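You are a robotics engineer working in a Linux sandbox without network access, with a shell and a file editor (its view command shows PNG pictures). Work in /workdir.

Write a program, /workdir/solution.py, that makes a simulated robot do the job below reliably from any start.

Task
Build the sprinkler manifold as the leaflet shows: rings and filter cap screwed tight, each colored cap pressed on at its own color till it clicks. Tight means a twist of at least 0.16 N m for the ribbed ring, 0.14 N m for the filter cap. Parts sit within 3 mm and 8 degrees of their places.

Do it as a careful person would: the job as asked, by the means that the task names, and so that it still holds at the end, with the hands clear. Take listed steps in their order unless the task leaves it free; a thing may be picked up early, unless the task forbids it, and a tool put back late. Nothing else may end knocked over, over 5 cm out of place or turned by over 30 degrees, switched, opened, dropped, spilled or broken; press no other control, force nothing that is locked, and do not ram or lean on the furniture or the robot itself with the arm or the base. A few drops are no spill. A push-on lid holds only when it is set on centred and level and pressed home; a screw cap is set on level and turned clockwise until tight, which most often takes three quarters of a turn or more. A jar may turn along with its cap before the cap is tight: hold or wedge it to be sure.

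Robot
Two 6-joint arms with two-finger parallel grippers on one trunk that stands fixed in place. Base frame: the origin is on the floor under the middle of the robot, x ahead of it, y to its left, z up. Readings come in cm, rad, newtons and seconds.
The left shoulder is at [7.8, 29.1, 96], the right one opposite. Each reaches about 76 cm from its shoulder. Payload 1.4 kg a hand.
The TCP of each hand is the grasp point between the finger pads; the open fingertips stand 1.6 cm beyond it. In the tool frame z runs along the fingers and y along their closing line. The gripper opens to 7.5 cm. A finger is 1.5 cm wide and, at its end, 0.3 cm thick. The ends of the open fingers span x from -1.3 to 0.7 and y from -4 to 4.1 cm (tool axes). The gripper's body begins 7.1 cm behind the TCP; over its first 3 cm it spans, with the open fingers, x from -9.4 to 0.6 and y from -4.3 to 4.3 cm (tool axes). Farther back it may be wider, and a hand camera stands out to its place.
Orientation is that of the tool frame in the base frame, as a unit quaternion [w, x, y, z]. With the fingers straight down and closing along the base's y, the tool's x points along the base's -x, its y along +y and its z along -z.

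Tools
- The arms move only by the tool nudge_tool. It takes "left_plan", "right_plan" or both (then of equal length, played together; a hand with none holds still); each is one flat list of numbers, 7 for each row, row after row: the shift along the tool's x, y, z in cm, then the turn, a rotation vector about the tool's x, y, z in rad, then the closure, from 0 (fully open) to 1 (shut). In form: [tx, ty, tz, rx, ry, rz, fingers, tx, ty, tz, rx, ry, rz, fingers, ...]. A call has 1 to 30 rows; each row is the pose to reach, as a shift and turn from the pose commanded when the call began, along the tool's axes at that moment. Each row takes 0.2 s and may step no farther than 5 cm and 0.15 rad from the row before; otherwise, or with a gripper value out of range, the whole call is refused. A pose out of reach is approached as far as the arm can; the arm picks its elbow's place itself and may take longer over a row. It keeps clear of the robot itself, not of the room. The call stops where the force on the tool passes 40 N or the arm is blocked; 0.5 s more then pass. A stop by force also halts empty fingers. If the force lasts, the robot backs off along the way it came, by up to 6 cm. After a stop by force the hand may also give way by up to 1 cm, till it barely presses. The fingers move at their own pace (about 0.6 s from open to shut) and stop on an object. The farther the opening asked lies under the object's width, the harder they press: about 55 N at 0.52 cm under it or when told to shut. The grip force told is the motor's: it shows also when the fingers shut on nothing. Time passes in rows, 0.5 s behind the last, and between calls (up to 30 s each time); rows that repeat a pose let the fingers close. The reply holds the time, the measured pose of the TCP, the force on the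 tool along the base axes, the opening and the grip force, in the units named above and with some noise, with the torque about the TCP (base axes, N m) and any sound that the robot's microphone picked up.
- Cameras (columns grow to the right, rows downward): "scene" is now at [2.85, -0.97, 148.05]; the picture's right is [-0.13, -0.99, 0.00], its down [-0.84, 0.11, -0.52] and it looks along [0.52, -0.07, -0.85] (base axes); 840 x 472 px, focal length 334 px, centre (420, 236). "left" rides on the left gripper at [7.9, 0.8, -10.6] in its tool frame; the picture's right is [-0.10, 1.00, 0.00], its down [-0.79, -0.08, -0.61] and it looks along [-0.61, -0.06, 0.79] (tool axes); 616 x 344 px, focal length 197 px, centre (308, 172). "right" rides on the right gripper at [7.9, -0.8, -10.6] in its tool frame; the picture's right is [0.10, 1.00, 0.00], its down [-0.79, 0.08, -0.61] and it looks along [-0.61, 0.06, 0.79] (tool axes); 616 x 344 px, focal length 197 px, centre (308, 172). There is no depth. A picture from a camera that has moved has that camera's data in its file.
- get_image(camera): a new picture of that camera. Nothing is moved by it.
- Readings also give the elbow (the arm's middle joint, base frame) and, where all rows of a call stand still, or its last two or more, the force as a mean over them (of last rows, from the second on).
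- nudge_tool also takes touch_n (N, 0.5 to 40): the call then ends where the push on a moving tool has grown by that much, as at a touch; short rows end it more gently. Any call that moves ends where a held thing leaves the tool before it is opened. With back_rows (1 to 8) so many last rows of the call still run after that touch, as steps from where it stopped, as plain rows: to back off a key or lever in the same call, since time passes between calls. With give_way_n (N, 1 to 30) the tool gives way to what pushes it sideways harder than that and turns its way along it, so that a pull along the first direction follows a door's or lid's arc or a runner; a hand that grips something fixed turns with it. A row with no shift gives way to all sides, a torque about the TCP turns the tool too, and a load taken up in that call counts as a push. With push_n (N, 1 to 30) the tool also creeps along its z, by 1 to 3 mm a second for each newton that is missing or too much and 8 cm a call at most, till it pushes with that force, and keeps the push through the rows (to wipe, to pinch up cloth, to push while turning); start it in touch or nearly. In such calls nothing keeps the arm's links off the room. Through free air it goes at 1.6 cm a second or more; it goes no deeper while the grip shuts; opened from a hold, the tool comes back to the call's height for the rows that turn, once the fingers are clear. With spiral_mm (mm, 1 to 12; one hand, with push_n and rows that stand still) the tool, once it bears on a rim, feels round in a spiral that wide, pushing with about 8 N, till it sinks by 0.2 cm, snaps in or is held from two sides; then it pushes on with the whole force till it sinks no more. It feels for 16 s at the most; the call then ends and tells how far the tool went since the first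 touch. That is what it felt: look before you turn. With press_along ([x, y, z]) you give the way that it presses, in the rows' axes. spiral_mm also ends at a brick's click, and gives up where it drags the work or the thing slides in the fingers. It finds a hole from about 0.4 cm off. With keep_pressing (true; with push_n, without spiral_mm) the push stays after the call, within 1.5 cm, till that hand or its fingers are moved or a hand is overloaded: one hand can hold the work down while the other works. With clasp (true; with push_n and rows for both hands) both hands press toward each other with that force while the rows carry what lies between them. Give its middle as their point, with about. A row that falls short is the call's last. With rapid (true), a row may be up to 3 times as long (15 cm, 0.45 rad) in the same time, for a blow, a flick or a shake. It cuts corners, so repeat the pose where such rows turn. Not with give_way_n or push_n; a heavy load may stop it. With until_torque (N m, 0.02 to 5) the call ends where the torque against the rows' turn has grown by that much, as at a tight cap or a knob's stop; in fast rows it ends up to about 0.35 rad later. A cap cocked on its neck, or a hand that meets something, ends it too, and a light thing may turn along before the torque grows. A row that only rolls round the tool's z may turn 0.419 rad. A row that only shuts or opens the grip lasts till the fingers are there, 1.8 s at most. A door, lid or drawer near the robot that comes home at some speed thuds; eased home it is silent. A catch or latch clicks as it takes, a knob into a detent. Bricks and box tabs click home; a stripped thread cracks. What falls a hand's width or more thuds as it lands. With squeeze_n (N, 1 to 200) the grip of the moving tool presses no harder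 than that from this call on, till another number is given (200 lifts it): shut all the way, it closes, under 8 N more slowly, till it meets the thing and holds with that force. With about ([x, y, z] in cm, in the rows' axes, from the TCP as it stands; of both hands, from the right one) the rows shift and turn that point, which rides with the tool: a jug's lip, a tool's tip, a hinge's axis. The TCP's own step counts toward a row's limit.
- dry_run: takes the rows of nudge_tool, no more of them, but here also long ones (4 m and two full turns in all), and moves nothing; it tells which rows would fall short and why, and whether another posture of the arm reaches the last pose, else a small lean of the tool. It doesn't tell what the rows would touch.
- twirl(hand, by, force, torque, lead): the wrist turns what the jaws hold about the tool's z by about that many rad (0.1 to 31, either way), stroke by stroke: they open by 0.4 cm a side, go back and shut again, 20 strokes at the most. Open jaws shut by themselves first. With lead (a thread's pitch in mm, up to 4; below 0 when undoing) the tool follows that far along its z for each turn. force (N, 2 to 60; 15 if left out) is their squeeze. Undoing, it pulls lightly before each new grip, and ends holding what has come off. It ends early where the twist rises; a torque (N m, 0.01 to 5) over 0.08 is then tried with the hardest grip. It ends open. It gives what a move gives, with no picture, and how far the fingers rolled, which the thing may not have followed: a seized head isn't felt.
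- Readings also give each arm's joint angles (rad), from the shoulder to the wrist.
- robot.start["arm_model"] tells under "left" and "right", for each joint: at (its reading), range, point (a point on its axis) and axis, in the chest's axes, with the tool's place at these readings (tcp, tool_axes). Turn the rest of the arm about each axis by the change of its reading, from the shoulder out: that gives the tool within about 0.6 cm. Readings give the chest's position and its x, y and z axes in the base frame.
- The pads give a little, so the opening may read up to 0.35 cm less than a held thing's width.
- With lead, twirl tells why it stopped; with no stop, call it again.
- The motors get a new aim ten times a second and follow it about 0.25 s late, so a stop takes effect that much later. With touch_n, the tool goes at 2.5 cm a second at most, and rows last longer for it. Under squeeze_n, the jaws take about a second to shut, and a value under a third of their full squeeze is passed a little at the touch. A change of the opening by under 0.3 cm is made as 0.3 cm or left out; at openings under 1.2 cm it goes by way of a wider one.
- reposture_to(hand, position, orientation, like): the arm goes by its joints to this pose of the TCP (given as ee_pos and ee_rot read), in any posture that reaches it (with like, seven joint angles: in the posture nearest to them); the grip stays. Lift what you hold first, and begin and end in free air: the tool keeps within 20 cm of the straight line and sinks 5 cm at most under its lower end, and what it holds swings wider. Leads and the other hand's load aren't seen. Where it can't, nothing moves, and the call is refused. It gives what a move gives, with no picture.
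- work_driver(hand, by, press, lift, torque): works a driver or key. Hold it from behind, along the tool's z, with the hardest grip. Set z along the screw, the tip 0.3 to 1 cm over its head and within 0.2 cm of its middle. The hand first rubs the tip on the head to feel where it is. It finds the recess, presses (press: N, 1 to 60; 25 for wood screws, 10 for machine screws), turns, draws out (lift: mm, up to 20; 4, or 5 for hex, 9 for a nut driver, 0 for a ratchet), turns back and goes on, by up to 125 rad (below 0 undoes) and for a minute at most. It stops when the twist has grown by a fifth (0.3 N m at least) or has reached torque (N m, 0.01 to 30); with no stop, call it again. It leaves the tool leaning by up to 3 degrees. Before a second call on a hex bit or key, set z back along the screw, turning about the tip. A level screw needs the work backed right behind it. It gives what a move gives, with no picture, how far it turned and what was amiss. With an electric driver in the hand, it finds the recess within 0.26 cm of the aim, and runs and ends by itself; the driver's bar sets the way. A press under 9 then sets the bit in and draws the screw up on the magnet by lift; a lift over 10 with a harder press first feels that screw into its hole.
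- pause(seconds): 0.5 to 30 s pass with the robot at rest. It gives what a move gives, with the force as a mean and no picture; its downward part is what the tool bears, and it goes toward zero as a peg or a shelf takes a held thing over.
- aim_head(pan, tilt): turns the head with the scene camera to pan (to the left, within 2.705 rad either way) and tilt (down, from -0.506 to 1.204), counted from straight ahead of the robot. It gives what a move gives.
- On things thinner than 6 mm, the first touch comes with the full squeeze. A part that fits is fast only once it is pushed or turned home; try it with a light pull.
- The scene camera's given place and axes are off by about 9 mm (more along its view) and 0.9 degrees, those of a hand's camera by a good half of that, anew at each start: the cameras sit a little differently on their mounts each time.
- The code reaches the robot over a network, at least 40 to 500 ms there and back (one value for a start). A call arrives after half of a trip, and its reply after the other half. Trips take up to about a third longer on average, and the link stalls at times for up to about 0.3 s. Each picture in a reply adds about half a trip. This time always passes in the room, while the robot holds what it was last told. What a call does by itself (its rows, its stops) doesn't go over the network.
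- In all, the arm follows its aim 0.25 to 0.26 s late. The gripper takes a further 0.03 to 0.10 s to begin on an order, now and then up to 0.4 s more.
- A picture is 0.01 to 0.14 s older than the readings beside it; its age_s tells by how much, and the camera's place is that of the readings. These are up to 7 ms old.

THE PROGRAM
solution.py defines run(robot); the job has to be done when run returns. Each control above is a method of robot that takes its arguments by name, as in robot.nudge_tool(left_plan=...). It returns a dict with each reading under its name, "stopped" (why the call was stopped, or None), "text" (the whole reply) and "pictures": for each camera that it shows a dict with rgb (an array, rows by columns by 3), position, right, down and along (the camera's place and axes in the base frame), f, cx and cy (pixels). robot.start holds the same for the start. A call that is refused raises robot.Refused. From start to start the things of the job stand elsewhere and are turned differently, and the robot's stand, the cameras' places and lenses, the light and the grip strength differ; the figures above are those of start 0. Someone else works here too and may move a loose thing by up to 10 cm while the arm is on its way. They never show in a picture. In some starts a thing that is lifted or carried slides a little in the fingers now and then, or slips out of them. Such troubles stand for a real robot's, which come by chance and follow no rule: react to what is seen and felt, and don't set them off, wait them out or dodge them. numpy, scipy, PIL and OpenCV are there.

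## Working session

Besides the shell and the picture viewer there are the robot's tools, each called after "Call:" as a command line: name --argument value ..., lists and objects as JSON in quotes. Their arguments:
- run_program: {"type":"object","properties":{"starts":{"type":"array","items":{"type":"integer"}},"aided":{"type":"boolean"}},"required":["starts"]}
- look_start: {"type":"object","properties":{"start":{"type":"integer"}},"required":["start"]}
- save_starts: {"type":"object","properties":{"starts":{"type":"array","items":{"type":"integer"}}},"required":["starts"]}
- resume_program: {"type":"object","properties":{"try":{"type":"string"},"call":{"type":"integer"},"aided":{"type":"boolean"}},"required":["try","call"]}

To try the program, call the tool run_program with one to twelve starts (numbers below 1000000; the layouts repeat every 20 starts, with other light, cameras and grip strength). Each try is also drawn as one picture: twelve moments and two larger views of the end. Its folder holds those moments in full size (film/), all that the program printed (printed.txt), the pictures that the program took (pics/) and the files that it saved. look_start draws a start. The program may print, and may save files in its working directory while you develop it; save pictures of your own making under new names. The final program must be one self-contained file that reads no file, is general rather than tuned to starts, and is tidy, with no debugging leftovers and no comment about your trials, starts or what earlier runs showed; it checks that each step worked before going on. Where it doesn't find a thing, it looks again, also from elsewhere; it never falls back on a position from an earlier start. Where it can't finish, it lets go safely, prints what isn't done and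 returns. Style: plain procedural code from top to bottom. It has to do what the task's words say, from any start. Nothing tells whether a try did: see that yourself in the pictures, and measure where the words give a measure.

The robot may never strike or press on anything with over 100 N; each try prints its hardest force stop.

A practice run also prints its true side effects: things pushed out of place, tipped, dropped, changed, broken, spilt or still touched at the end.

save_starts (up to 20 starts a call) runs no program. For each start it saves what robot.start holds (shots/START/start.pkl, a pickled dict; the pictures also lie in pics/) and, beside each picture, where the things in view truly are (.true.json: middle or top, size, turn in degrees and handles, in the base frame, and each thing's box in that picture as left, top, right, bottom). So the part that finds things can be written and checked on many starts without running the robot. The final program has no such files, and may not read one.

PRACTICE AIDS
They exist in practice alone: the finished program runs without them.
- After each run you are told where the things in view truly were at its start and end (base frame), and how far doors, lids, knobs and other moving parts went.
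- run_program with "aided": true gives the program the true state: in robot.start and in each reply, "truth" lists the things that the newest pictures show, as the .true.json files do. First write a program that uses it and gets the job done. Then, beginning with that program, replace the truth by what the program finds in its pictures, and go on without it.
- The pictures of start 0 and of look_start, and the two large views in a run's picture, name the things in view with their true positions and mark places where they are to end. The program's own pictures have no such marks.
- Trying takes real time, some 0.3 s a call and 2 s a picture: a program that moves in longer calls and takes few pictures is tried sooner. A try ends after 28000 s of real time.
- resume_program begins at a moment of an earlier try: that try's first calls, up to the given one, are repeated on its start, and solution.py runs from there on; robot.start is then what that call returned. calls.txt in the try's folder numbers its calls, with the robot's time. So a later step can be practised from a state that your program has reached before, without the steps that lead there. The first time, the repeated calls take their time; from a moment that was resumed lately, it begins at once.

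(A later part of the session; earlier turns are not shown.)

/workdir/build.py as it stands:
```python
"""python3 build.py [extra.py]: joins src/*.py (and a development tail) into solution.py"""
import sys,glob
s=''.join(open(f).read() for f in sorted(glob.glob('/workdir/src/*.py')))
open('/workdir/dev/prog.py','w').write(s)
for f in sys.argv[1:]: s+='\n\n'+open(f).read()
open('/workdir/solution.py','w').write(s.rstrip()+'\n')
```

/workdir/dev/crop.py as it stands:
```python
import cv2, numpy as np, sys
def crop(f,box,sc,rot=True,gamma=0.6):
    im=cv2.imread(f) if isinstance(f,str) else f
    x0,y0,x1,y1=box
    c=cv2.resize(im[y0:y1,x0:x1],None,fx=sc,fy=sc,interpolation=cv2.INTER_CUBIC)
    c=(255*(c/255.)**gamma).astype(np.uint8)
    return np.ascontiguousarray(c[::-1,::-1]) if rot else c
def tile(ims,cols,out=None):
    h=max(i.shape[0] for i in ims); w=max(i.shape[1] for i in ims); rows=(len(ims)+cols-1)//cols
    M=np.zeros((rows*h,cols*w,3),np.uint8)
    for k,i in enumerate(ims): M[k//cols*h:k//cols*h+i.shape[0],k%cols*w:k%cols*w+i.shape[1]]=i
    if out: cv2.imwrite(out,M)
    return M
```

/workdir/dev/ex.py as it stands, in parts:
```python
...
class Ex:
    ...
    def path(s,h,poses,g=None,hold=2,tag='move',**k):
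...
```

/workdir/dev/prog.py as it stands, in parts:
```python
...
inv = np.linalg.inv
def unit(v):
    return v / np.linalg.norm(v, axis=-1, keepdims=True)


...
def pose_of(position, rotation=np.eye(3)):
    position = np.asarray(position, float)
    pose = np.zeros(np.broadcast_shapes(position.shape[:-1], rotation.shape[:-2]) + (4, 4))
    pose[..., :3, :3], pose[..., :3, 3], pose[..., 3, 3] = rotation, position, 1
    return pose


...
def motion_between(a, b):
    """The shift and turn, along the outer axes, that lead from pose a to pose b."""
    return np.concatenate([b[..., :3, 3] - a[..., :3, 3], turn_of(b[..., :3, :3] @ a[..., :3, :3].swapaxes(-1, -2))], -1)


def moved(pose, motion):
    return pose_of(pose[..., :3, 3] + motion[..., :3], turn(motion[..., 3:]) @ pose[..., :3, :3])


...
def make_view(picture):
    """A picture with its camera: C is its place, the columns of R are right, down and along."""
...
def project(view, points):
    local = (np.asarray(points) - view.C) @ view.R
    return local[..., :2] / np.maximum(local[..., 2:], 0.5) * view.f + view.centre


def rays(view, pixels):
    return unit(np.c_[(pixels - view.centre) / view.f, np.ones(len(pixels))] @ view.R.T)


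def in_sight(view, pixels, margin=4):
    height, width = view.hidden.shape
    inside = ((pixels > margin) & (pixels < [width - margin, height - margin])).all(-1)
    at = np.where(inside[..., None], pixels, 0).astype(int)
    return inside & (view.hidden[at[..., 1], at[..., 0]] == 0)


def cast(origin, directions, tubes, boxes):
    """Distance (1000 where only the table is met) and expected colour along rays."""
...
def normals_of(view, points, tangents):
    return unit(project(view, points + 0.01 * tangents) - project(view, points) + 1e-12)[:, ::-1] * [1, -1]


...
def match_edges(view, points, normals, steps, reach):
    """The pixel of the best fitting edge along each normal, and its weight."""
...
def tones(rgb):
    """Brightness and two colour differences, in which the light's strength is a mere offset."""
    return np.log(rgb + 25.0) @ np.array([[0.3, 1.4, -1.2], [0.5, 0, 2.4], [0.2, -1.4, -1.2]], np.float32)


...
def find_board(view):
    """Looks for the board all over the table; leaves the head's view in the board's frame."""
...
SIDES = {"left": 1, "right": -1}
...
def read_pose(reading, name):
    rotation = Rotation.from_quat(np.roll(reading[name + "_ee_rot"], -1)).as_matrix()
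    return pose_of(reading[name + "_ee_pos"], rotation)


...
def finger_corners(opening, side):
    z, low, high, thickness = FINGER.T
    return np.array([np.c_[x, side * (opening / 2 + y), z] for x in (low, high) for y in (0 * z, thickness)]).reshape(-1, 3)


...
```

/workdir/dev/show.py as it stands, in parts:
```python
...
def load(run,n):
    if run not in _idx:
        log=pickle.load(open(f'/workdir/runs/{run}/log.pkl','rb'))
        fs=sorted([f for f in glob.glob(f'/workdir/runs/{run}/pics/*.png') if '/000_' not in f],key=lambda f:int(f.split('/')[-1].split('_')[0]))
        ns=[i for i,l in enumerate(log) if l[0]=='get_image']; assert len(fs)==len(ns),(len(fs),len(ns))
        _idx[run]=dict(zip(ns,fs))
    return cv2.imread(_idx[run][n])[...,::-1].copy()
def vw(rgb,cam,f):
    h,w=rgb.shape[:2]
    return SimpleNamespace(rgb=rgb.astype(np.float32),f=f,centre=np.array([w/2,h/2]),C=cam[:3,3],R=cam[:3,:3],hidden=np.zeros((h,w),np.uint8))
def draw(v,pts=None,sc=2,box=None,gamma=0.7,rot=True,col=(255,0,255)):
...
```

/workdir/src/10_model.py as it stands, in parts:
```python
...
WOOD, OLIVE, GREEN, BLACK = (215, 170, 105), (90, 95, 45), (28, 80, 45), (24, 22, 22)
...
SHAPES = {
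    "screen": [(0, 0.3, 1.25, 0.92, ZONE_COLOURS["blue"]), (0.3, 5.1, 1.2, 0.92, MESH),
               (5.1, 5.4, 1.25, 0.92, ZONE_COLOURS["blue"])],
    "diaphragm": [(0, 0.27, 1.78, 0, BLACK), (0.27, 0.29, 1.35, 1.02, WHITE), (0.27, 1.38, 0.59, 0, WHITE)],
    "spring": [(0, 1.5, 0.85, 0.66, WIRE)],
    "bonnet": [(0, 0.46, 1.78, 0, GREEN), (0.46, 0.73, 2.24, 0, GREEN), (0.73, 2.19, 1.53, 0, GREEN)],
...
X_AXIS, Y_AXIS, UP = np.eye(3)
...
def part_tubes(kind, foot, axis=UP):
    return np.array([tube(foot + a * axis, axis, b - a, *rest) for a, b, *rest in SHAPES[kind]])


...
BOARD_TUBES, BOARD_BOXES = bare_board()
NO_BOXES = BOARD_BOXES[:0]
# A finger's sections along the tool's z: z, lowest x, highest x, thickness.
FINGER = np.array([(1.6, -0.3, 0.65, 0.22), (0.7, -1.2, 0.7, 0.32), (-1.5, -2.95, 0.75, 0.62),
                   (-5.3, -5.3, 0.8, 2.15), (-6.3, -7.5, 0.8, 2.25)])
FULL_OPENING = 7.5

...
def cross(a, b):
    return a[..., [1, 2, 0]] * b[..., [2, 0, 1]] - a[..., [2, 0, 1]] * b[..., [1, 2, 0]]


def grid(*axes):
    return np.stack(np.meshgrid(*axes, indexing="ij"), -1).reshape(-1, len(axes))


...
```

```bash
cd /workdir; python3 - <<'E'
import sys; sys.path.insert(0,'/workdir/dev')
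from show import *
job,out=pickle.load(open(f'/workdir/runs/007_start3/survey.pkl','rb')); a=job.arms['right']; ims=[]
for o in [out[i] for i in (5,7)]:
    v=vw(load('007_start3',o['n']),a.mount,o['f']); P=np.vstack([finger_corners(o['opening'],s) for s in(-1,1)])
    ims.append(draw(v,P,4.5,(150,130,480,290),gamma=0.4))
tile(ims,1,'pics/m1.png')
E
```

```text
(no output)
```

View /workdir/pics/m1.png

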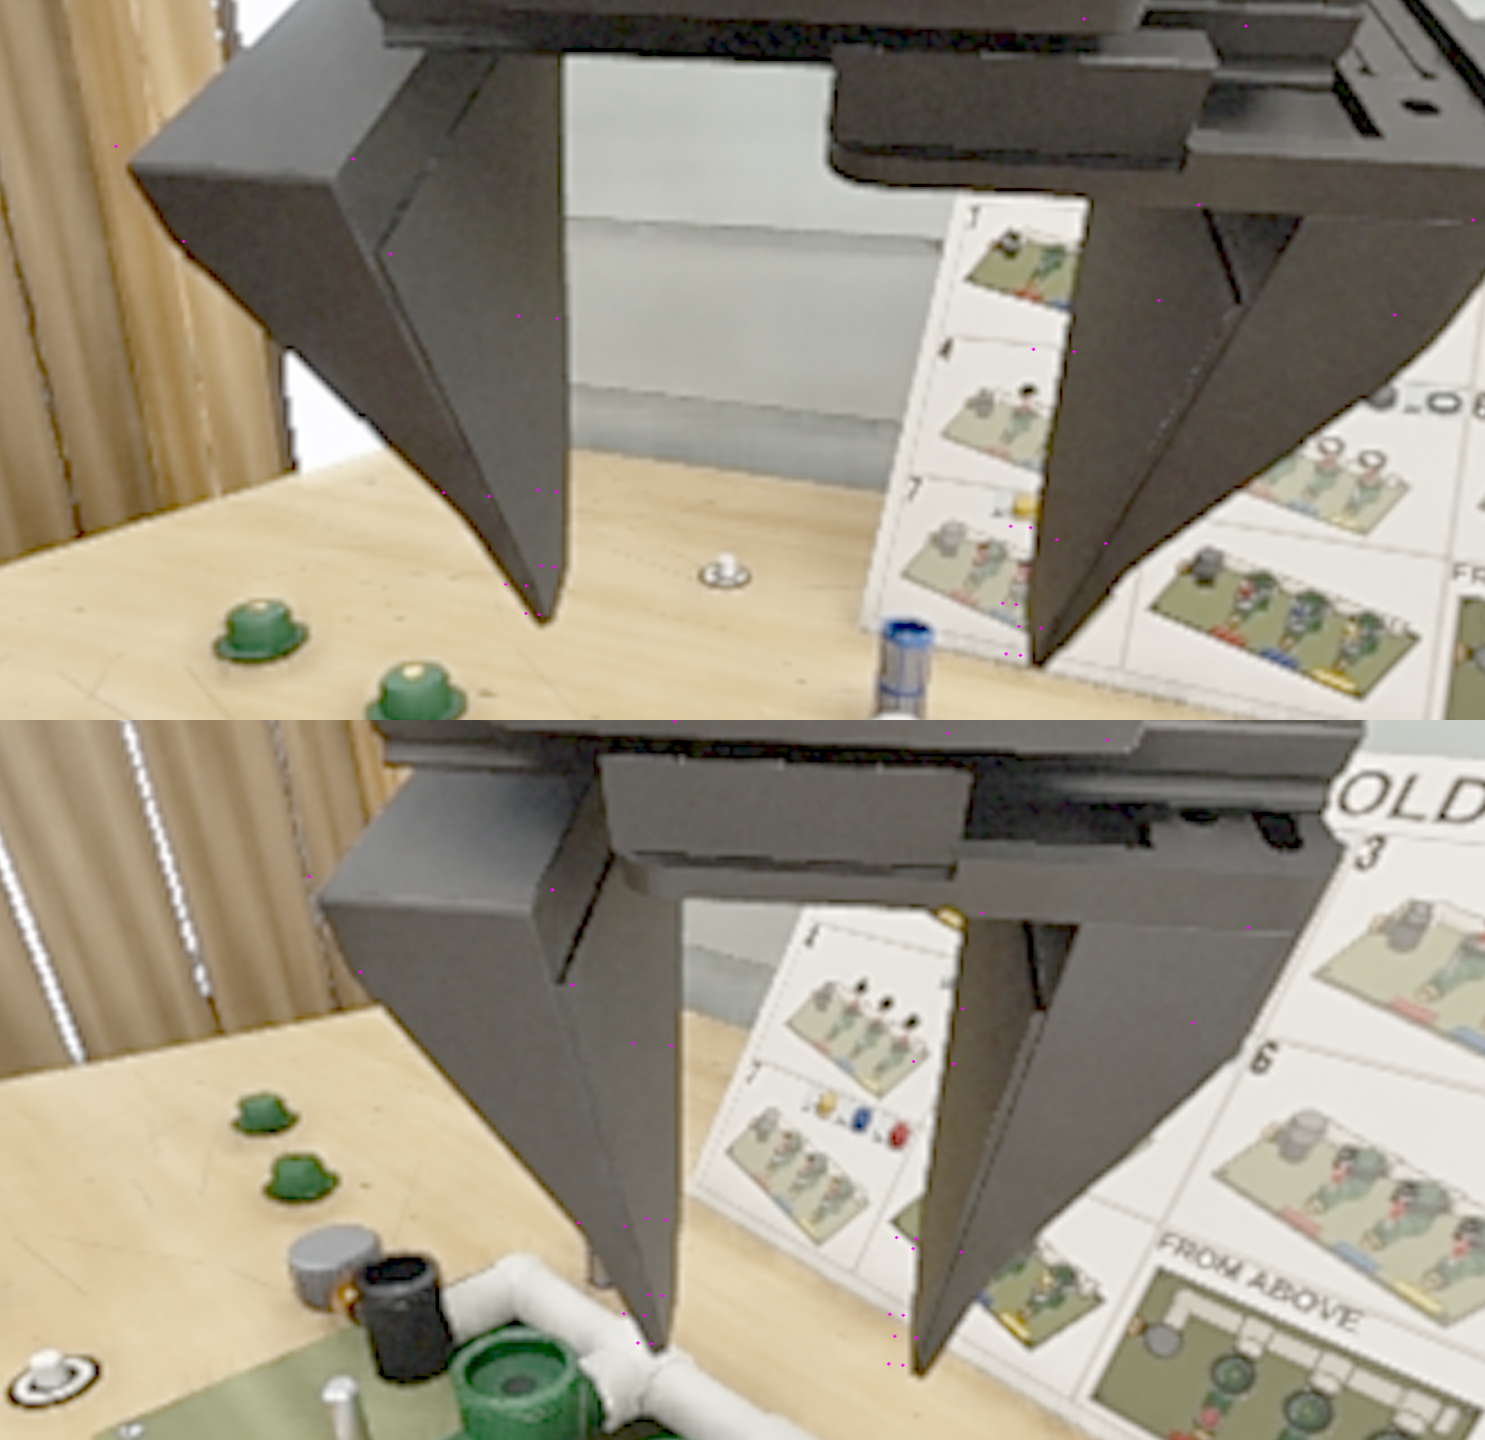

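```bash
cd /workdir; cat > dev/fing.py <<'E'
import sys; sys.path.insert(0,'/workdir/dev')
from show import *
import scipy.sparse as sp
sets=[]
for s in range(20):
    st=pickle.load(open(f'/workdir/shots/{s}/start.pkl','rb'))
    for name in SIDES:
        v=make_view(st['pictures'][name]); M=inv(read_pose(st,name))@pose_of(v.C,v.R)
        pics=[(v.rgb,st[name+'_opening'],v.f)]
        if s in(1,2,3,4):
            job,out=pickle.load(open(f'/workdir/runs/007_start{s}/survey.pkl','rb'))
            pics+=[(load(f'007_start{s}',o['n']),o['opening'],o['f']) for o in out if o['name']==name and o['opening']>1][:8]
        sets.append(dict(s=s,name=name,M=M,pics=pics,m=np.zeros(6)))
Z=np.array([1.6,0.7,-1.5,-5.0])
g0=np.r_[-0.3,-1.2,-2.95,-5.1, 0.22,0.32,0.62,2.03, 0.7,0.72, 0.7,-1.5, 0.]
def model(g,op):
    z=np.array([1.6,g[10],g[11],-5.0]); P=[];T=[];N=[]
    for side in(-1,1):
        inner=np.c_[g[:4],side*(op/2+g[12])+0*z,z]; outer=np.c_[np.interp(z,[-5,1.6],[g[9],g[8]]),side*(op/2+g[12]+g[4:8]),z]
        tip=inner[0]*[0,1,1]+[g[8],0,0]
        for a,b,n,sg in [(tip,inner[0],3,1),(inner[0],inner[1],4,1),(inner[1],inner[2],8,1),(inner[2],inner[3],6,1),(outer[0],outer[1],3,-1),(outer[1],outer[2],8,-1),(outer[2],outer[3],12,-1),(outer[0],tip,1,1)]:
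            u=(np.arange(n)[:,None]+.5)/n; P.append(a+(b-a)*u); T.append(np.tile(unit(b-a)*sg*side,(n,1)))
    return np.vstack(P),np.vstack(T)
def views(S): return [(vw(r,moved(S['M'],S['m']),f),op) for r,op,f in S['pics']]
g=g0.copy()
for reach in (10,7,5,3,2,2,2):
    for S in sets:
        S['D']=[]
        for v,op in views(S):
            P,T=model(g,op); N=normals_of(v,P,T); found,w=match_edges(v,P,N,np.tile([100.,90,70],(len(P),1))*SG if 'SG' in dir() else np.tile([100.,90,70],(len(P),1)),reach) 
            S['D'].append((v,op,N,found,w))
    def res(S,g,m):
        cam=moved(S['M'],m); o=[]
        for v,op,N,found,w in S['D']:
            v.C,v.R=cam[:3,3],cam[:3,:3]; o.append(((project(v,model(g,op)[0])-found)*N).sum(1))
        return np.concatenate(o)
    for it in range(2):
        n=len(g)+6*len(sets); H=np.zeros((n,n)); b=np.zeros(n); allr=[]
        for k,S in enumerate(sets):
            x=np.r_[g,S['m']]; r=res(S,g,S['m']); w=np.concatenate([d[4] for d in S['D']]); w=w/(1+(r/(.3*reach))**2)**2/(.3*reach)**2/np.sqrt(len(S['D']))
            J=np.array([(res(S,(x+e)[:len(g)],(x+e)[len(g):])-r)/1e-4 for e in np.eye(len(x))*1e-4]).T
            ix=np.r_[np.arange(len(g)),len(g)+6*k+np.arange(6)]; H[np.ix_(ix,ix)]+=J.T@(J*w[:,None]); b[ix]+=J.T@(w*r); allr.append(np.where(w>0,r,np.nan))
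        pri=np.r_[[.1,.3,.3,.3],[.1]*4,.02,.05,.2,.3,.05,np.tile([.4]*3+[.01]*3,len(sets))]**-2.
        if reach>5: pri[:len(g)]*=100
        x=np.r_[g-g0,np.concatenate([S['m'] for S in sets])]; d=-np.linalg.solve(H+np.diag(pri),b+pri*x)
        g=g+d[:len(g)]
        for k,S in enumerate(sets): S['m']=S['m']+d[len(g)+6*k:][:6]
    r=np.concatenate(allr); print(reach,np.nanmedian(np.abs(r)).round(2),np.isnan(r).mean().round(2),g)
M=np.array([S['m'] for S in sets]); print(M.mean(0)*np.r_[[10]*3,[57.3]*3],M.std(0)*np.r_[[10]*3,[57.3]*3])
print(np.nanmedian(r.reshape(-1,2,45),0))
for name in SIDES:
    T=np.array([moved(S['M'],S['m']) for S in sets if S['name']==name]); G=np.array([S['M'] for S in sets if S['name']==name])
    print(name,'true',T[:,:3,3].mean(0),T[:,:3,3].std(0),np.degrees(motion_between(T[0],T)[:,3:].std(0)),'given',G[:,:3,3].mean(0),G[:,:3,3].std(0),np.degrees(motion_between(G[0],G)[:,3:].std(0)))
ims=[]
for S in (sets[7],sets[20]):
    v,op=views(S)[0]; ims.append(draw(v,model(g,op)[0],4,(170,130,460,250),gamma=0.5))
tile(ims,1,'/workdir/pics/m1.png'); pickle.dump((g,[(S['s'],S['name'],moved(S['M'],S['m'])) for S in sets]),open('/workdir/dev/fing.pkl','wb'))
E
python3 - <<'E'
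import sys; sys.path.insert(0,'/workdir/dev')
from show import *
v=vw(np.zeros((344,616,3)),np.eye(4),197.); st=pickle.load(open('/workdir/shots/0/start.pkl','rb')); w=make_view(st['pictures']['right']); M=inv(read_pose(st,'right'))@pose_of(w.C,w.R); v.C,v.R=M[:3,3],M[:3,:3]
P=np.array([[-2,3.75,-0.5]]);T=unit(np.array([[-1.7,0,-2.2]])); print(project(v,P),normals_of(v,P,T))
E
```

```text
[[356.27 200.43]] [[ 1. -0.]]
```

```bash
cd /workdir; sed -i 's/^g=g0.copy()/g=g0.copy(); SG=-1/' dev/fing.py; time python3 dev/fing.py
```

```text
10 1.35 0.1 [-0.3  -1.21 -2.93 -5.1   0.22  0.31  0.63  2.04  0.7   0.72  0.7  -1.49  0.01]
7 0.48 0.09 [-0.3  -1.22 -2.9  -5.1   0.21  0.29  0.63  2.06  0.7   0.73  0.7  -1.48  0.01]
5 0.21 0.1 [-0.37 -1.37 -2.67 -5.21  0.15  0.32  0.68  2.18  0.69  0.76  0.76 -1.29  0.06]
3 0.15 0.1 [-0.42 -1.37 -2.6  -5.18  0.21  0.38  0.69  2.21  0.68  0.79  0.69 -1.24  0.05]
2 0.12 0.11 [-0.43 -1.42 -2.57 -5.18  0.23  0.4   0.7   2.22  0.68  0.79  0.58 -1.21  0.05]
2 0.12 0.11 [-0.42 -1.45 -2.56 -5.18  0.24  0.42  0.71  2.23  0.68  0.79  0.53 -1.2   0.04]
2 0.12 0.11 [-0.41 -1.47 -2.56 -5.18  0.24  0.42  0.71  2.23  0.68  0.79  0.51 -1.2   0.04]
[ 1.05  0.37  0.93 -0.04  0.09  0.06] [3.36 2.19 4.09 0.2  0.34 0.26]
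[[ 0.05  0.07  0.09  0.05  0.   -0.05  0.02 -0.04  0.05  0.05  0.07 -0.01 -0.03 -0.06 -0.13 -0.27 -0.46 -0.53 -0.7  -0.06  0.51 -0.07  0.02  0.02  0.   -0.02 -0.03 -0.03 -0.02 -0.02 -0.02  0.03
   0.   -0.02 -0.03 -0.02 -0.   -0.    0.    0.01  0.02  0.02  0.06 -0.01 -0.18]
 [ 0.02  0.07  0.07  0.11  0.07 -0.02  0.    0.01  0.15  0.1   0.09  0.01  0.02 -0.04 -0.09 -0.22 -0.43 -0.6  -0.71  0.02  0.38 -0.01  0.08  0.04  0.03  0.02  0.02  0.   -0.02 -0.02 -0.01  0.06
   0.03  0.    0.01 -0.   -0.    0.    0.02  0.01 -0.    0.01  0.03 -0.04 -0.17]]
left true [  8.01   0.88 -10.55] [0.33 0.22 0.46] [0.17 0.3  0.19] given [  7.95   0.77 -10.71] [0.03 0.02 0.02] [0.08 0.05 0.09]
right true [  8.11  -0.81 -10.55] [0.34 0.19 0.32] [0.27 0.35 0.26] given [  7.96  -0.77 -10.57] [0.03 0.03 0.03] [0.08 0.04 0.08]
real	0m10.983s
user	0m10.529s
sys	0m0.571s
```

View /workdir/pics/m1.png

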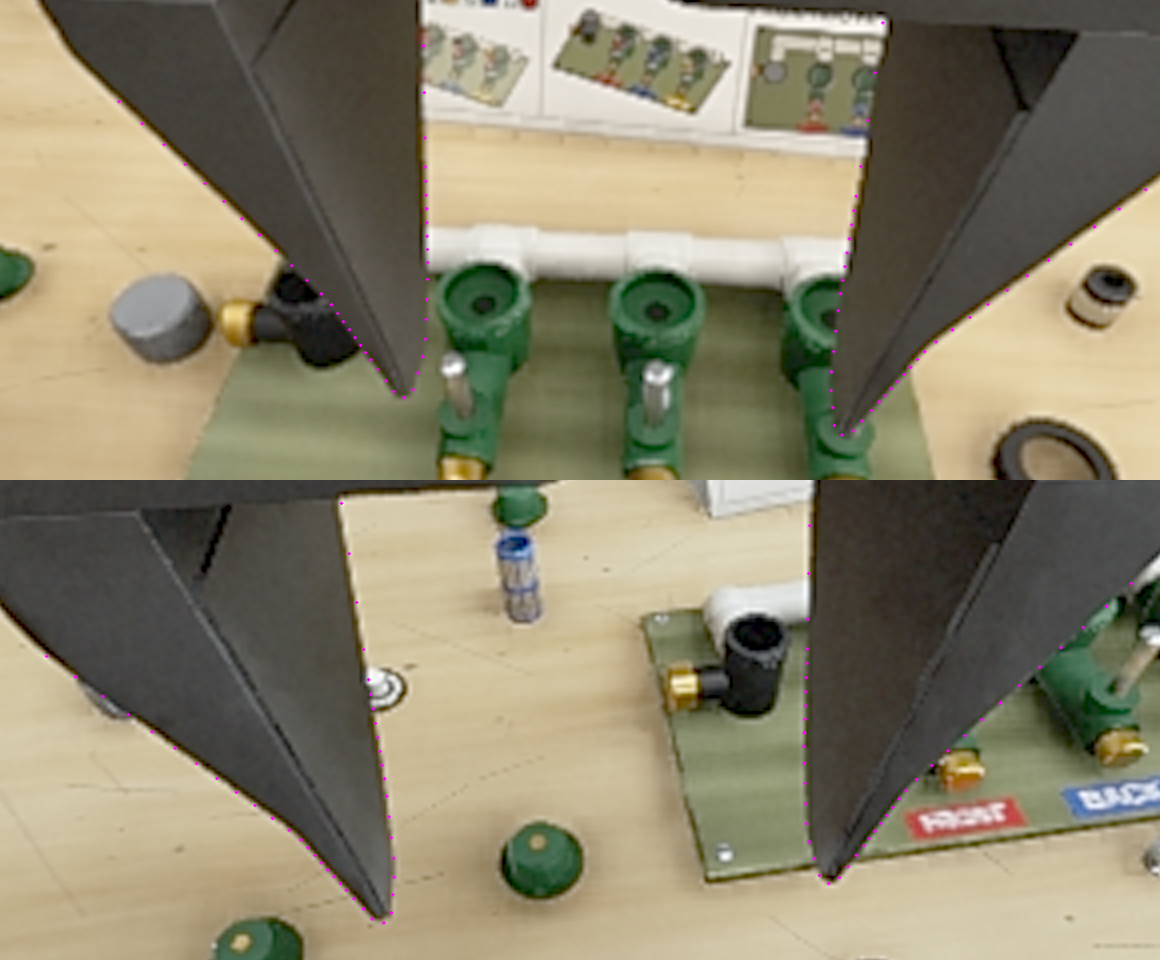

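```bash
cd /workdir; python3 - <<'E'
s=open('dev/fing.py').read()
s=s.replace("g0=np.r_[-0.3,-1.2,-2.95,-5.1, 0.22,0.32,0.62,2.03, 0.7,0.72, 0.7,-1.5, 0.]","g0=np.r_[-0.4,-1.45,-2.56,-5.18, 0.22,0.4,0.7,2.2, 0.7,0.75, 0.5,-1.2, 0.,-3.6]")
s=s.replace("        tip=inner[0]","        mid=np.array([g[13],inner[0,1],-3.2]); tip=inner[0]").replace("(inner[2],inner[3],6,1)","(inner[2],mid,4,1),(mid,inner[3],2,1)").replace(".2,.3,.05,np.tile",".2,.3,.05,.3,np.tile")
open('dev/fing.py','w').write(s)
E
python3 dev/fing.py
```

```text
10 1.37 0.07 [-0.4  -1.45 -2.56 -5.18  0.22  0.4   0.7   2.21  0.7   0.75  0.5  -1.21  0.   -3.61]
7 0.3 0.07 [-0.4  -1.44 -2.55 -5.19  0.22  0.4   0.7   2.22  0.7   0.75  0.5  -1.21  0.01 -3.63]
5 0.17 0.08 [-0.43 -1.52 -2.57 -5.27  0.22  0.42  0.7   2.24  0.69  0.79  0.47 -1.2   0.05 -3.81]
3 0.14 0.09 [-0.43 -1.54 -2.57 -5.28  0.23  0.43  0.7   2.22  0.69  0.8   0.42 -1.2   0.05 -3.83]
2 0.12 0.1 [-0.43 -1.57 -2.57 -5.28  0.24  0.44  0.7   2.22  0.69  0.81  0.37 -1.21  0.05 -3.85]
2 0.12 0.1 [-0.43 -1.59 -2.57 -5.29  0.24  0.45  0.7   2.21  0.69  0.81  0.34 -1.21  0.05 -3.85]
2 0.12 0.1 [-0.43 -1.59 -2.57 -5.29  0.24  0.45  0.71  2.22  0.69  0.81  0.34 -1.21  0.05 -3.85]
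[ 0.63  0.41  0.98 -0.04  0.06  0.07] [3.38 2.06 4.09 0.21 0.32 0.27]
[[ 0.05  0.07  0.07  0.05  0.01 -0.03  0.01  0.02  0.05  0.04  0.02 -0.05 -0.06 -0.09 -0.12 -0.21 -0.28 -0.38 -0.44 -0.45 -0.01 -0.03  0.03 -0.   -0.    0.   -0.04 -0.02 -0.01 -0.02 -0.03  0.04
  -0.   -0.03 -0.03 -0.03 -0.   -0.    0.01  0.02  0.02  0.03  0.06  0.   -0.19]
 [ 0.02  0.1   0.09  0.08  0.04  0.01  0.02  0.11  0.09  0.07  0.04  0.03 -0.01 -0.05 -0.08 -0.14 -0.33 -0.35 -0.42 -0.42 -0.09  0.03  0.06  0.03  0.06  0.02 -0.   -0.01 -0.01 -0.02 -0.    0.07
   0.03 -0.01  0.   -0.    0.   -0.    0.01 -0.   -0.01 -0.01  0.02 -0.05 -0.13]]
left true [  8.01   0.88 -10.59] [0.35 0.22 0.45] [0.17 0.3  0.19] given [  7.95   0.77 -10.71] [0.03 0.02 0.02] [0.08 0.05 0.09]
right true [  8.03  -0.8  -10.5 ] [0.33 0.15 0.34] [0.28 0.32 0.26] given [  7.96  -0.77 -10.57] [0.03 0.03 0.03] [0.08 0.04 0.08]
```

```bash
cd /workdir; python3 - <<'E'
s=open('src/10_model.py').read()
i=s.index("FINGER = np.array"); j=s.index("FULL_OPENING")
s=s[:i]+'''FINGER = np.array([(1.6, -0.43, 0.69, 0.24), (0.35, -1.58, 0.71, 0.45), (-1.2, -2.57, 0.74, 0.71),
                   (-5.0, -5.2, 0.81, 2.22), (-6.3, -7.5, 0.81, 2.3)])
'''+s[j:]
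open('src/10_model.py','w').write(s)
E
cat > src/25_parts.py <<'E'
# ---------------------------------------------------------------- finding the loose parts

TABLE_X, TABLE_Y, CELL = np.arange(-38, 42, 0.25), np.arange(-70, 80, 0.25), 0.25
RADIUS = {kind: max(t[2] for t in shape) for kind, shape in SHAPES.items()}
HEIGHT = {kind: shape[-1][1] for kind, shape in SHAPES.items()}


def sample(image, pixels):
    return cv2.remap(image, (pixels - 0.5).astype(np.float32), None, cv2.INTER_LINEAR, borderMode=cv2.BORDER_REPLICATE)


def table_mask(view, tubes):
    """The view with the board and these tubes masked out as well."""
    hidden = view.hidden.copy()
    plate = grid(*BOARD_BOXES[0, :6].reshape(2, 3).T)
    for corners in [plate] + [np.vstack([rim(t[:3], t[3:6], t[7]), rim(t[:3] + t[3:6] * t[6], t[3:6], t[7])]) for t in tubes]:
        corners = np.linspace(corners, corners[::-1], 12).reshape(-1, 3)
        corners = corners[(corners - view.C) @ view.R[:, 2] > 1]
        if len(corners):
            cv2.fillConvexPoly(hidden, cv2.convexHull(project(view, corners).astype(np.int32)), 1)
    return SimpleNamespace(**{**vars(view), "hidden": cv2.dilate(hidden, np.ones((3, 3)))})


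def rim(centre, axis, radius, count=12):
    e1 = unit(cross(axis, np.array([0.6, 0.7, 0.1])))
    angles = np.arange(count)[:, None] * 2 * np.pi / count
    return centre + radius * (e1 * np.cos(angles) + cross(axis, e1) * np.sin(angles))


def odd_spots(view):
    """Places on the table that differ from the wood around them, and the wood's colour."""
    spots = grid(TABLE_X, TABLE_Y, [0.7]).reshape(len(TABLE_X), -1, 3)
    pixels = project(view, spots)
    seen = in_sight(view, pixels) & ((spots - view.C) @ view.R[:, 2] > 3)
    seen &= np.linalg.norm(spots - view.C, axis=-1) < 3.8 * view.C[2]
    if seen.sum() < 200:
        return [], None
    top = sample(view.rgb, pixels)
    warm = seen & (top[..., 0] > 1.12 * top[..., 2]) & (top[..., 1] > top[..., 2]) & (top[..., 0] > top[..., 1])
    if warm.sum() < 100:
        return [], None
    wood = np.median(top[warm & (top[..., 1] >= np.median(top[warm][:, 1]))], axis=0)
    top[~seen] = wood
    around = cv2.medianBlur(top.astype(np.uint8), 45).astype(np.float32)
    odd = cv2.GaussianBlur(np.linalg.norm(tones(top) - tones(around), axis=-1) * seen, (0, 0), 2.5)
    on_wood = np.linalg.norm((tones(around) - tones(wood)) * [0.5, 1, 1], axis=-1) < 0.35
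    peaks = (odd == cv2.dilate(odd, np.ones((11, 11)))) & (odd > 0.15) & on_wood & seen
    return spots[peaks] * [1, 1, 0], wood


def match_kinds(view, spot, wood, kinds):
    """For each kind: where near the spot it fits the picture best, what that explains, and how well."""
    sight = unit(spot + 1.2 * UP - view.C)
    across = unit(cross(sight, UP))
    steps = np.arange(-27, 28) * 0.22
    window = spot + 1.2 * UP + steps[:, None, None] * cross(across, sight) + steps[:, None] * across
    pixels = project(view, window)
    shown = in_sight(view, pixels, 1)
    rgb = sample(view.rgb, pixels)
    woody = shown & (np.linalg.norm((tones(rgb) - tones(wood)) * [0.4, 1, 1], axis=-1) < 0.3)
    if woody.sum() < 0.15 * woody.size:
        return []
    plain = tones(np.float32(WOOD))
    seen = ((tones(rgb * (WOOD / np.median(rgb[woody], axis=0))) - plain) * shown[..., None]).astype(np.float32)
    softness = max(0.6, 0.55 / np.linalg.norm(pixels[27, 28] - pixels[27, 27]))
    found = []
    for kind in kinds:
        expected = cast(view.C, unit(window.reshape(-1, 3) - view.C), part_tubes(kind, spot), NO_BOXES)[1]
        expected = tones(cv2.GaussianBlur(expected.reshape(rgb.shape).astype(np.float32), (0, 0), softness)) - plain
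        energy = (expected ** 2).sum(-1)
        in_view = cv2.filter2D(shown.astype(np.float32), -1, energy, borderType=cv2.BORDER_CONSTANT)
        gain = 2 * sum(cv2.filter2D(seen[..., c], -1, expected[..., c], borderType=cv2.BORDER_CONSTANT) for c in range(3)) - in_view
        gain[in_view < 0.45 * energy.sum()] = -1
        i, j = np.add(np.unravel_index(gain[13:-13, 13:-13].argmax(), (29, 29)), 13)
        near = cv2.dilate((energy > 0.02).astype(np.uint8), np.ones((5, 5))).astype(np.float32)
        there = cv2.filter2D((seen ** 2).sum(-1), -1, near, borderType=cv2.BORDER_CONSTANT)[i, j]
        ray = window[i, j] - view.C
        place = (view.C + ray * (1.2 - view.C[2]) / ray[2]) * [1, 1, 0]
        found.append(SimpleNamespace(kind=kind, at=place, gain=gain[i, j], share=gain[i, j] / max(there, in_view[i, j], 1e-3),
                                     whole=in_view[i, j] / energy.sum()))
    return found


def detect(view, tubes=BOARD_TUBES):
    """The loose parts that this view shows on the table, best first."""
    view = table_mask(view, tubes)
    spots, wood = odd_spots(view)
    found = []
    for spot in spots:
        best = max(match_kinds(view, spot, wood, SHAPES), key=lambda m: m.gain, default=None)
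        if best and best.share > 0.2:
            found.append(best)
    kept = []
    for match in sorted(found, key=lambda m: -m.gain):
        if all(np.linalg.norm(match.at - other.at) > 0.9 * (RADIUS[match.kind] + RADIUS[other.kind]) for other in kept):
            kept.append(match)
    return sorted(kept, key=lambda m: -m.share)


E
python3 build.py; cat > dev/det1.py <<'E'
import sys; sys.path.insert(0,'/workdir/dev')
from show import *
import time
ims=[]
for s in (1,2,3,4):
    log=pickle.load(open(f'/workdir/runs/007_start{s}/log.pkl','rb')); n=[i for i,l in enumerate(log) if l[0]=='get_image'][0]
    p=dict(log[n][2]['pictures']['scene'],rgb=load(f'007_start{s}',n)); v=make_view(p); find_board(v)
    t=time.time(); D=detect(v); print(s,round(time.time()-t,2),[(d.kind[:4],round(d.share,2)) for d in D])
    x0,y0=project(v,np.array([[-30,60,0],[35,60,0],[-30,-60,0],[35,-60,0.]])).min(0).astype(int).clip(0)
    im=draw(v,None,2,(x0+40,y0,x0+490,y0+200),gamma=1,rot=False)
    for d in D: cv2.putText(im,d.kind[:3]+'%d'%(d.share*100),tuple(((project(v,d.at)-[x0+40,y0])*2).astype(int).tolist()),0,0.45,(255,0,255),1)
    ims.append(im)
tile(ims,2,'/workdir/pics/m1.png')
E
python3 dev/det1.py 2>&1 | sed 's/np.float[0-9]*//g'
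```

```text
1 3.28 [('ring', (0.84)), ('ring', (0.84)), ('ring', (0.81)), ('scre', (0.66)), ('coil', (0.63)), ('filt', (0.6)), ('coil', (0.59)), ('coil', (0.57)), ('spri', (0.56)), ('filt', (0.53)), ('red ', (0.53)), ('bonn', (0.51)), ('filt', (0.5)), ('diap', (0.5)), ('bonn', (0.48)), ('filt', (0.47)), ('ring', (0.44)), ('spri', (0.43)), ('diap', (0.38)), ('blue', (0.36)), ('bonn', (0.32)), ('filt', (0.3)), ('filt', (0.29)), ('spri', (0.27)), ('filt', (0.26)), ('spri', (0.26)), ('filt', (0.25)), ('ring', (0.22)), ('filt', (0.22)), ('ring', (0.22)), ('spri', (0.21)), ('diap', (0.2))]
2 2.45 [('ring', (0.77)), ('ring', (0.73)), ('ring', (0.61)), ('scre', (0.59)), ('spri', (0.58)), ('spri', (0.54)), ('filt', (0.54)), ('yell', (0.54)), ('coil', (0.51)), ('ring', (0.5)), ('coil', (0.5)), ('ring', (0.47)), ('coil', (0.46)), ('bonn', (0.45)), ('bonn', (0.44)), ('red ', (0.4)), ('bonn', (0.38)), ('spri', (0.3)), ('ring', (0.29)), ('ring', (0.25)), ('filt', (0.23)), ('spri', (0.23)), ('coil', (0.23)), ('diap', (0.22)), ('spri', (0.21))]
3 2.56 [('red ', (0.92)), ('ring', (0.86)), ('coil', (0.85)), ('coil', (0.85)), ('ring', (0.85)), ('coil', (0.85)), ('ring', (0.84)), ('filt', (0.8)), ('scre', (0.79)), ('yell', (0.73)), ('diap', (0.72)), ('diap', (0.71)), ('diap', (0.66)), ('blue', (0.65)), ('bonn', (0.62)), ('bonn', (0.62)), ('bonn', (0.55)), ('ring', (0.55)), ('ring', (0.47)), ('ring', (0.46)), ('ring', (0.41)), ('ring', (0.37)), ('filt', (0.36)), ('filt', (0.34)), ('diap', (0.31)), ('spri', (0.3)), ('spri', (0.29)), ('spri', (0.27)), ('ring', (0.27)), ('filt', (0.25)), ('spri', (0.23)), ('spri', (0.21)), ('spri', (0.2))]
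4 1.98 [('ring', (0.68)), ('filt', (0.67)), ('ring', (0.67)), ('spri', (0.66)), ('ring', (0.65)), ('scre', (0.57)), ('ring', (0.56)), ('coil', (0.47)), ('yell', (0.45)), ('coil', (0.43)), ('coil', (0.41)), ('diap', (0.4)), ('spri', (0.37)), ('filt', (0.35)), ('red ', (0.34)), ('bonn', (0.32)), ('spri', (0.3)), ('bonn', (0.29)), ('coil', (0.23)), ('spri', (0.21)), ('coil', (0.21)), ('diap', (0.21)), ('bonn', (0.21))]
```

View /workdir/pics/m1.png

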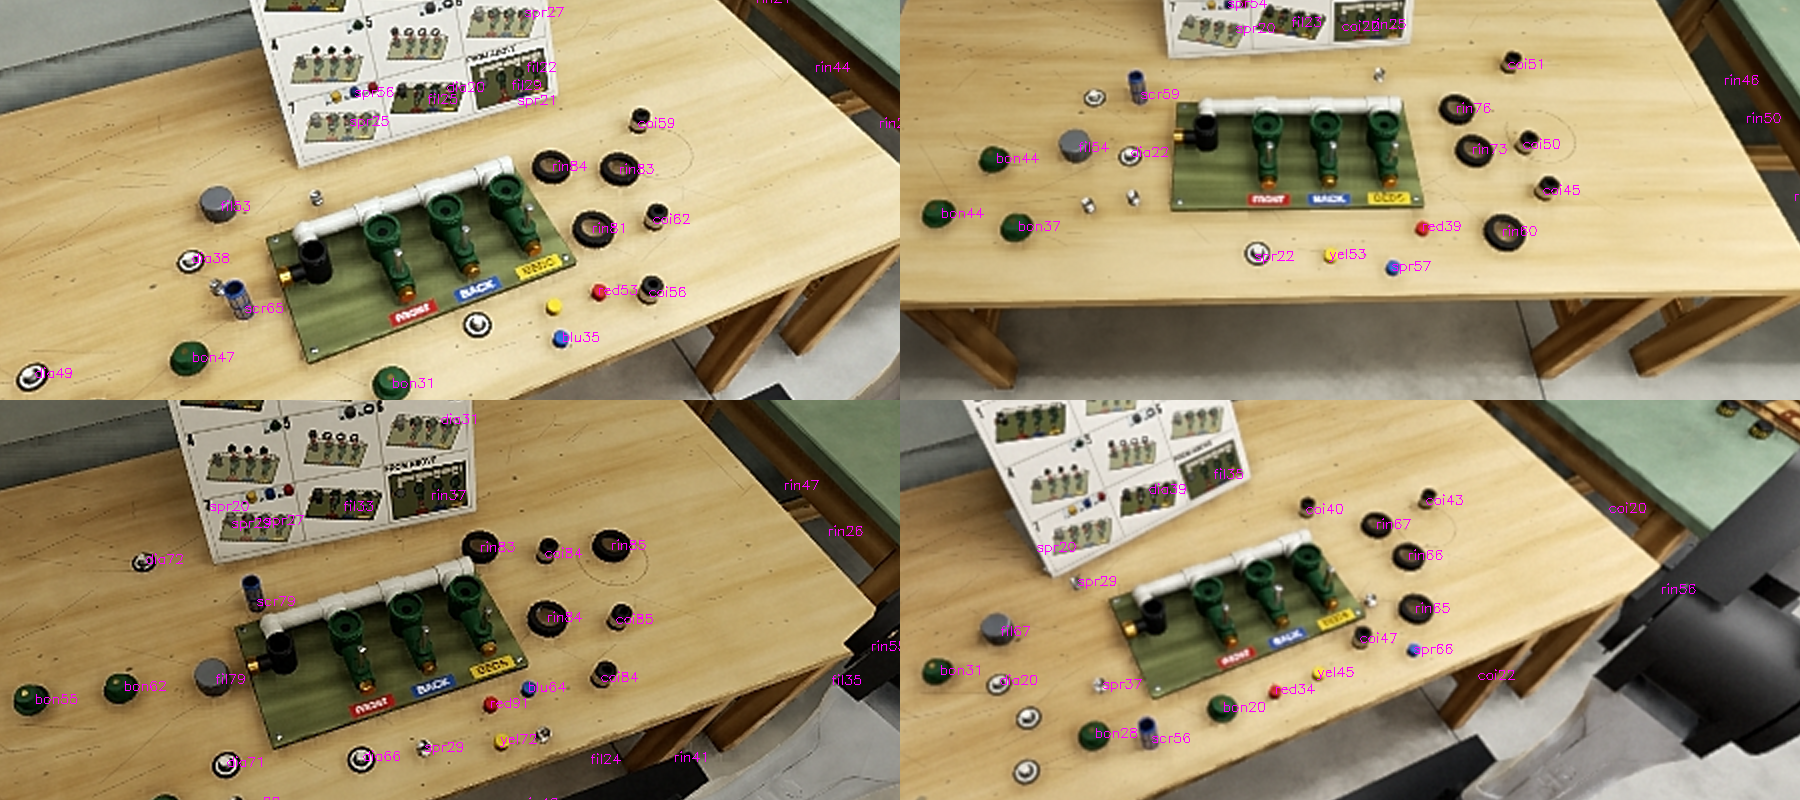

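```bash
cd /workdir; cat > dev/sheet.py <<'E'
import sys; sys.path.insert(0,'/workdir/dev')
from show import *
NAMES={'valve diaphragm':'diaphragm','valve spring':'spring','valve bonnet':'bonnet','solenoid coil':'coil','filter screen':'screen','ribbed ring':'ring','red zone cap':'red cap','blue zone cap':'blue cap','yellow zone cap':'yellow cap','filter cap':'filter cap'}
data=[]
for s in range(20):
    st=pickle.load(open(f'/workdir/shots/{s}/start.pkl','rb')); v=make_view(st['pictures']['scene']); find_board(v)
    T=[t for t in json.load(open(f'/workdir/shots/{s}/pics/000_scene.true.json'))['things'] if t['name'] in NAMES]
    A=[];B=[]
    for t in T:
        if 'box' in t:
            b=t['box']; r=rays(v,np.array([[(b[0]+b[2])/2,(b[1]+b[3])/2]]))[0]; A.append(v.C+r*(t['centre'][2]-74-v.C[2])/r[2]); B.append(t['centre'])
    A=np.array(A)[:,:2];B=np.array(B)[:,:2]; off=np.median(B-A,0)
    data.append(dict(s=s,view=v,off=off,parts=[(NAMES[t['name']],np.r_[np.array(t['centre'][:2])-off,0],'box' in t) for t in T]))
    print(s,off,np.median(np.abs(B-A-off),0),end=' | ')
pickle.dump([dict(d,view=SimpleNamespace(**{**vars(d['view']),'rgb':d['view'].rgb.astype(np.uint8)})) for d in data],open('/workdir/dev/heads.pkl','wb'))
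rows=[]
for kind in ('spring','spring','diaphragm','red cap','bonnet','coil','screen','ring'):
    k=len([r for r in rows if r[0]==kind]); row=[]
    for d in data:
        P=[p for kk,p,b in d['parts'] if kk==kind and b]; v=d['view']
        if len(P)<=k: row.append(np.zeros((84,84,3),np.uint8)); continue
        u=project(v,P[k]+[0,0,HEIGHT[kind]/2]); row.append(cv2.resize(cv2.getRectSubPix(v.rgb.astype(np.uint8),(28,28),tuple(u-.5))[...,::-1],None,fx=3,fy=3,interpolation=cv2.INTER_CUBIC))
    rows.append((kind,np.hstack(row)))
cv2.imwrite('/workdir/pics/m1.png',np.vstack([r for k,r in rows]))
E
python3 dev/sheet.py
```

```text
0 [ 52.47 -14.28] [0.05 0.07] | 1 [ 52.54 -19.28] [0.11 0.12] | 2 [57.48 -9.23] [0.13 0.11] | 3 [ 47.44 -19.3 ] [0.12 0.13] | 4 [ 52.58 -29.22] [0.12 0.19] | 5 [ 52.51 -14.29] [0.05 0.05] | 6 [ 47.59 -14.29] [0.22 0.05] | 7 [ 52.6 -19.3] [0.2 0.1] | 8 [ 47.46 -19.13] [0.12 0.16] | 9 [ 57.45 -19.28] [0.13 0.12] | 10 [52.48 -9.31] [0.28 0.08] | 11 [ 47.45 -24.24] [0.06 0.18] | 12 [ 52.52 -29.29] [0.14 0.1 ] | 13 [ 52.53 -14.23] [0.2  0.11] | 14 [42.42 -9.22] [0.12 0.15] | 15 [ 42.5  -29.26] [0.11 0.09] | 16 [ 52.52 -24.22] [0.1  0.13] | 17 [ 52.58 -14.25] [0.06 0.09] | 18 [ 52.43 -19.21] [0.12 0.11] | 19 [ 52.61 -14.18] [0.12 0.13] | 
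```

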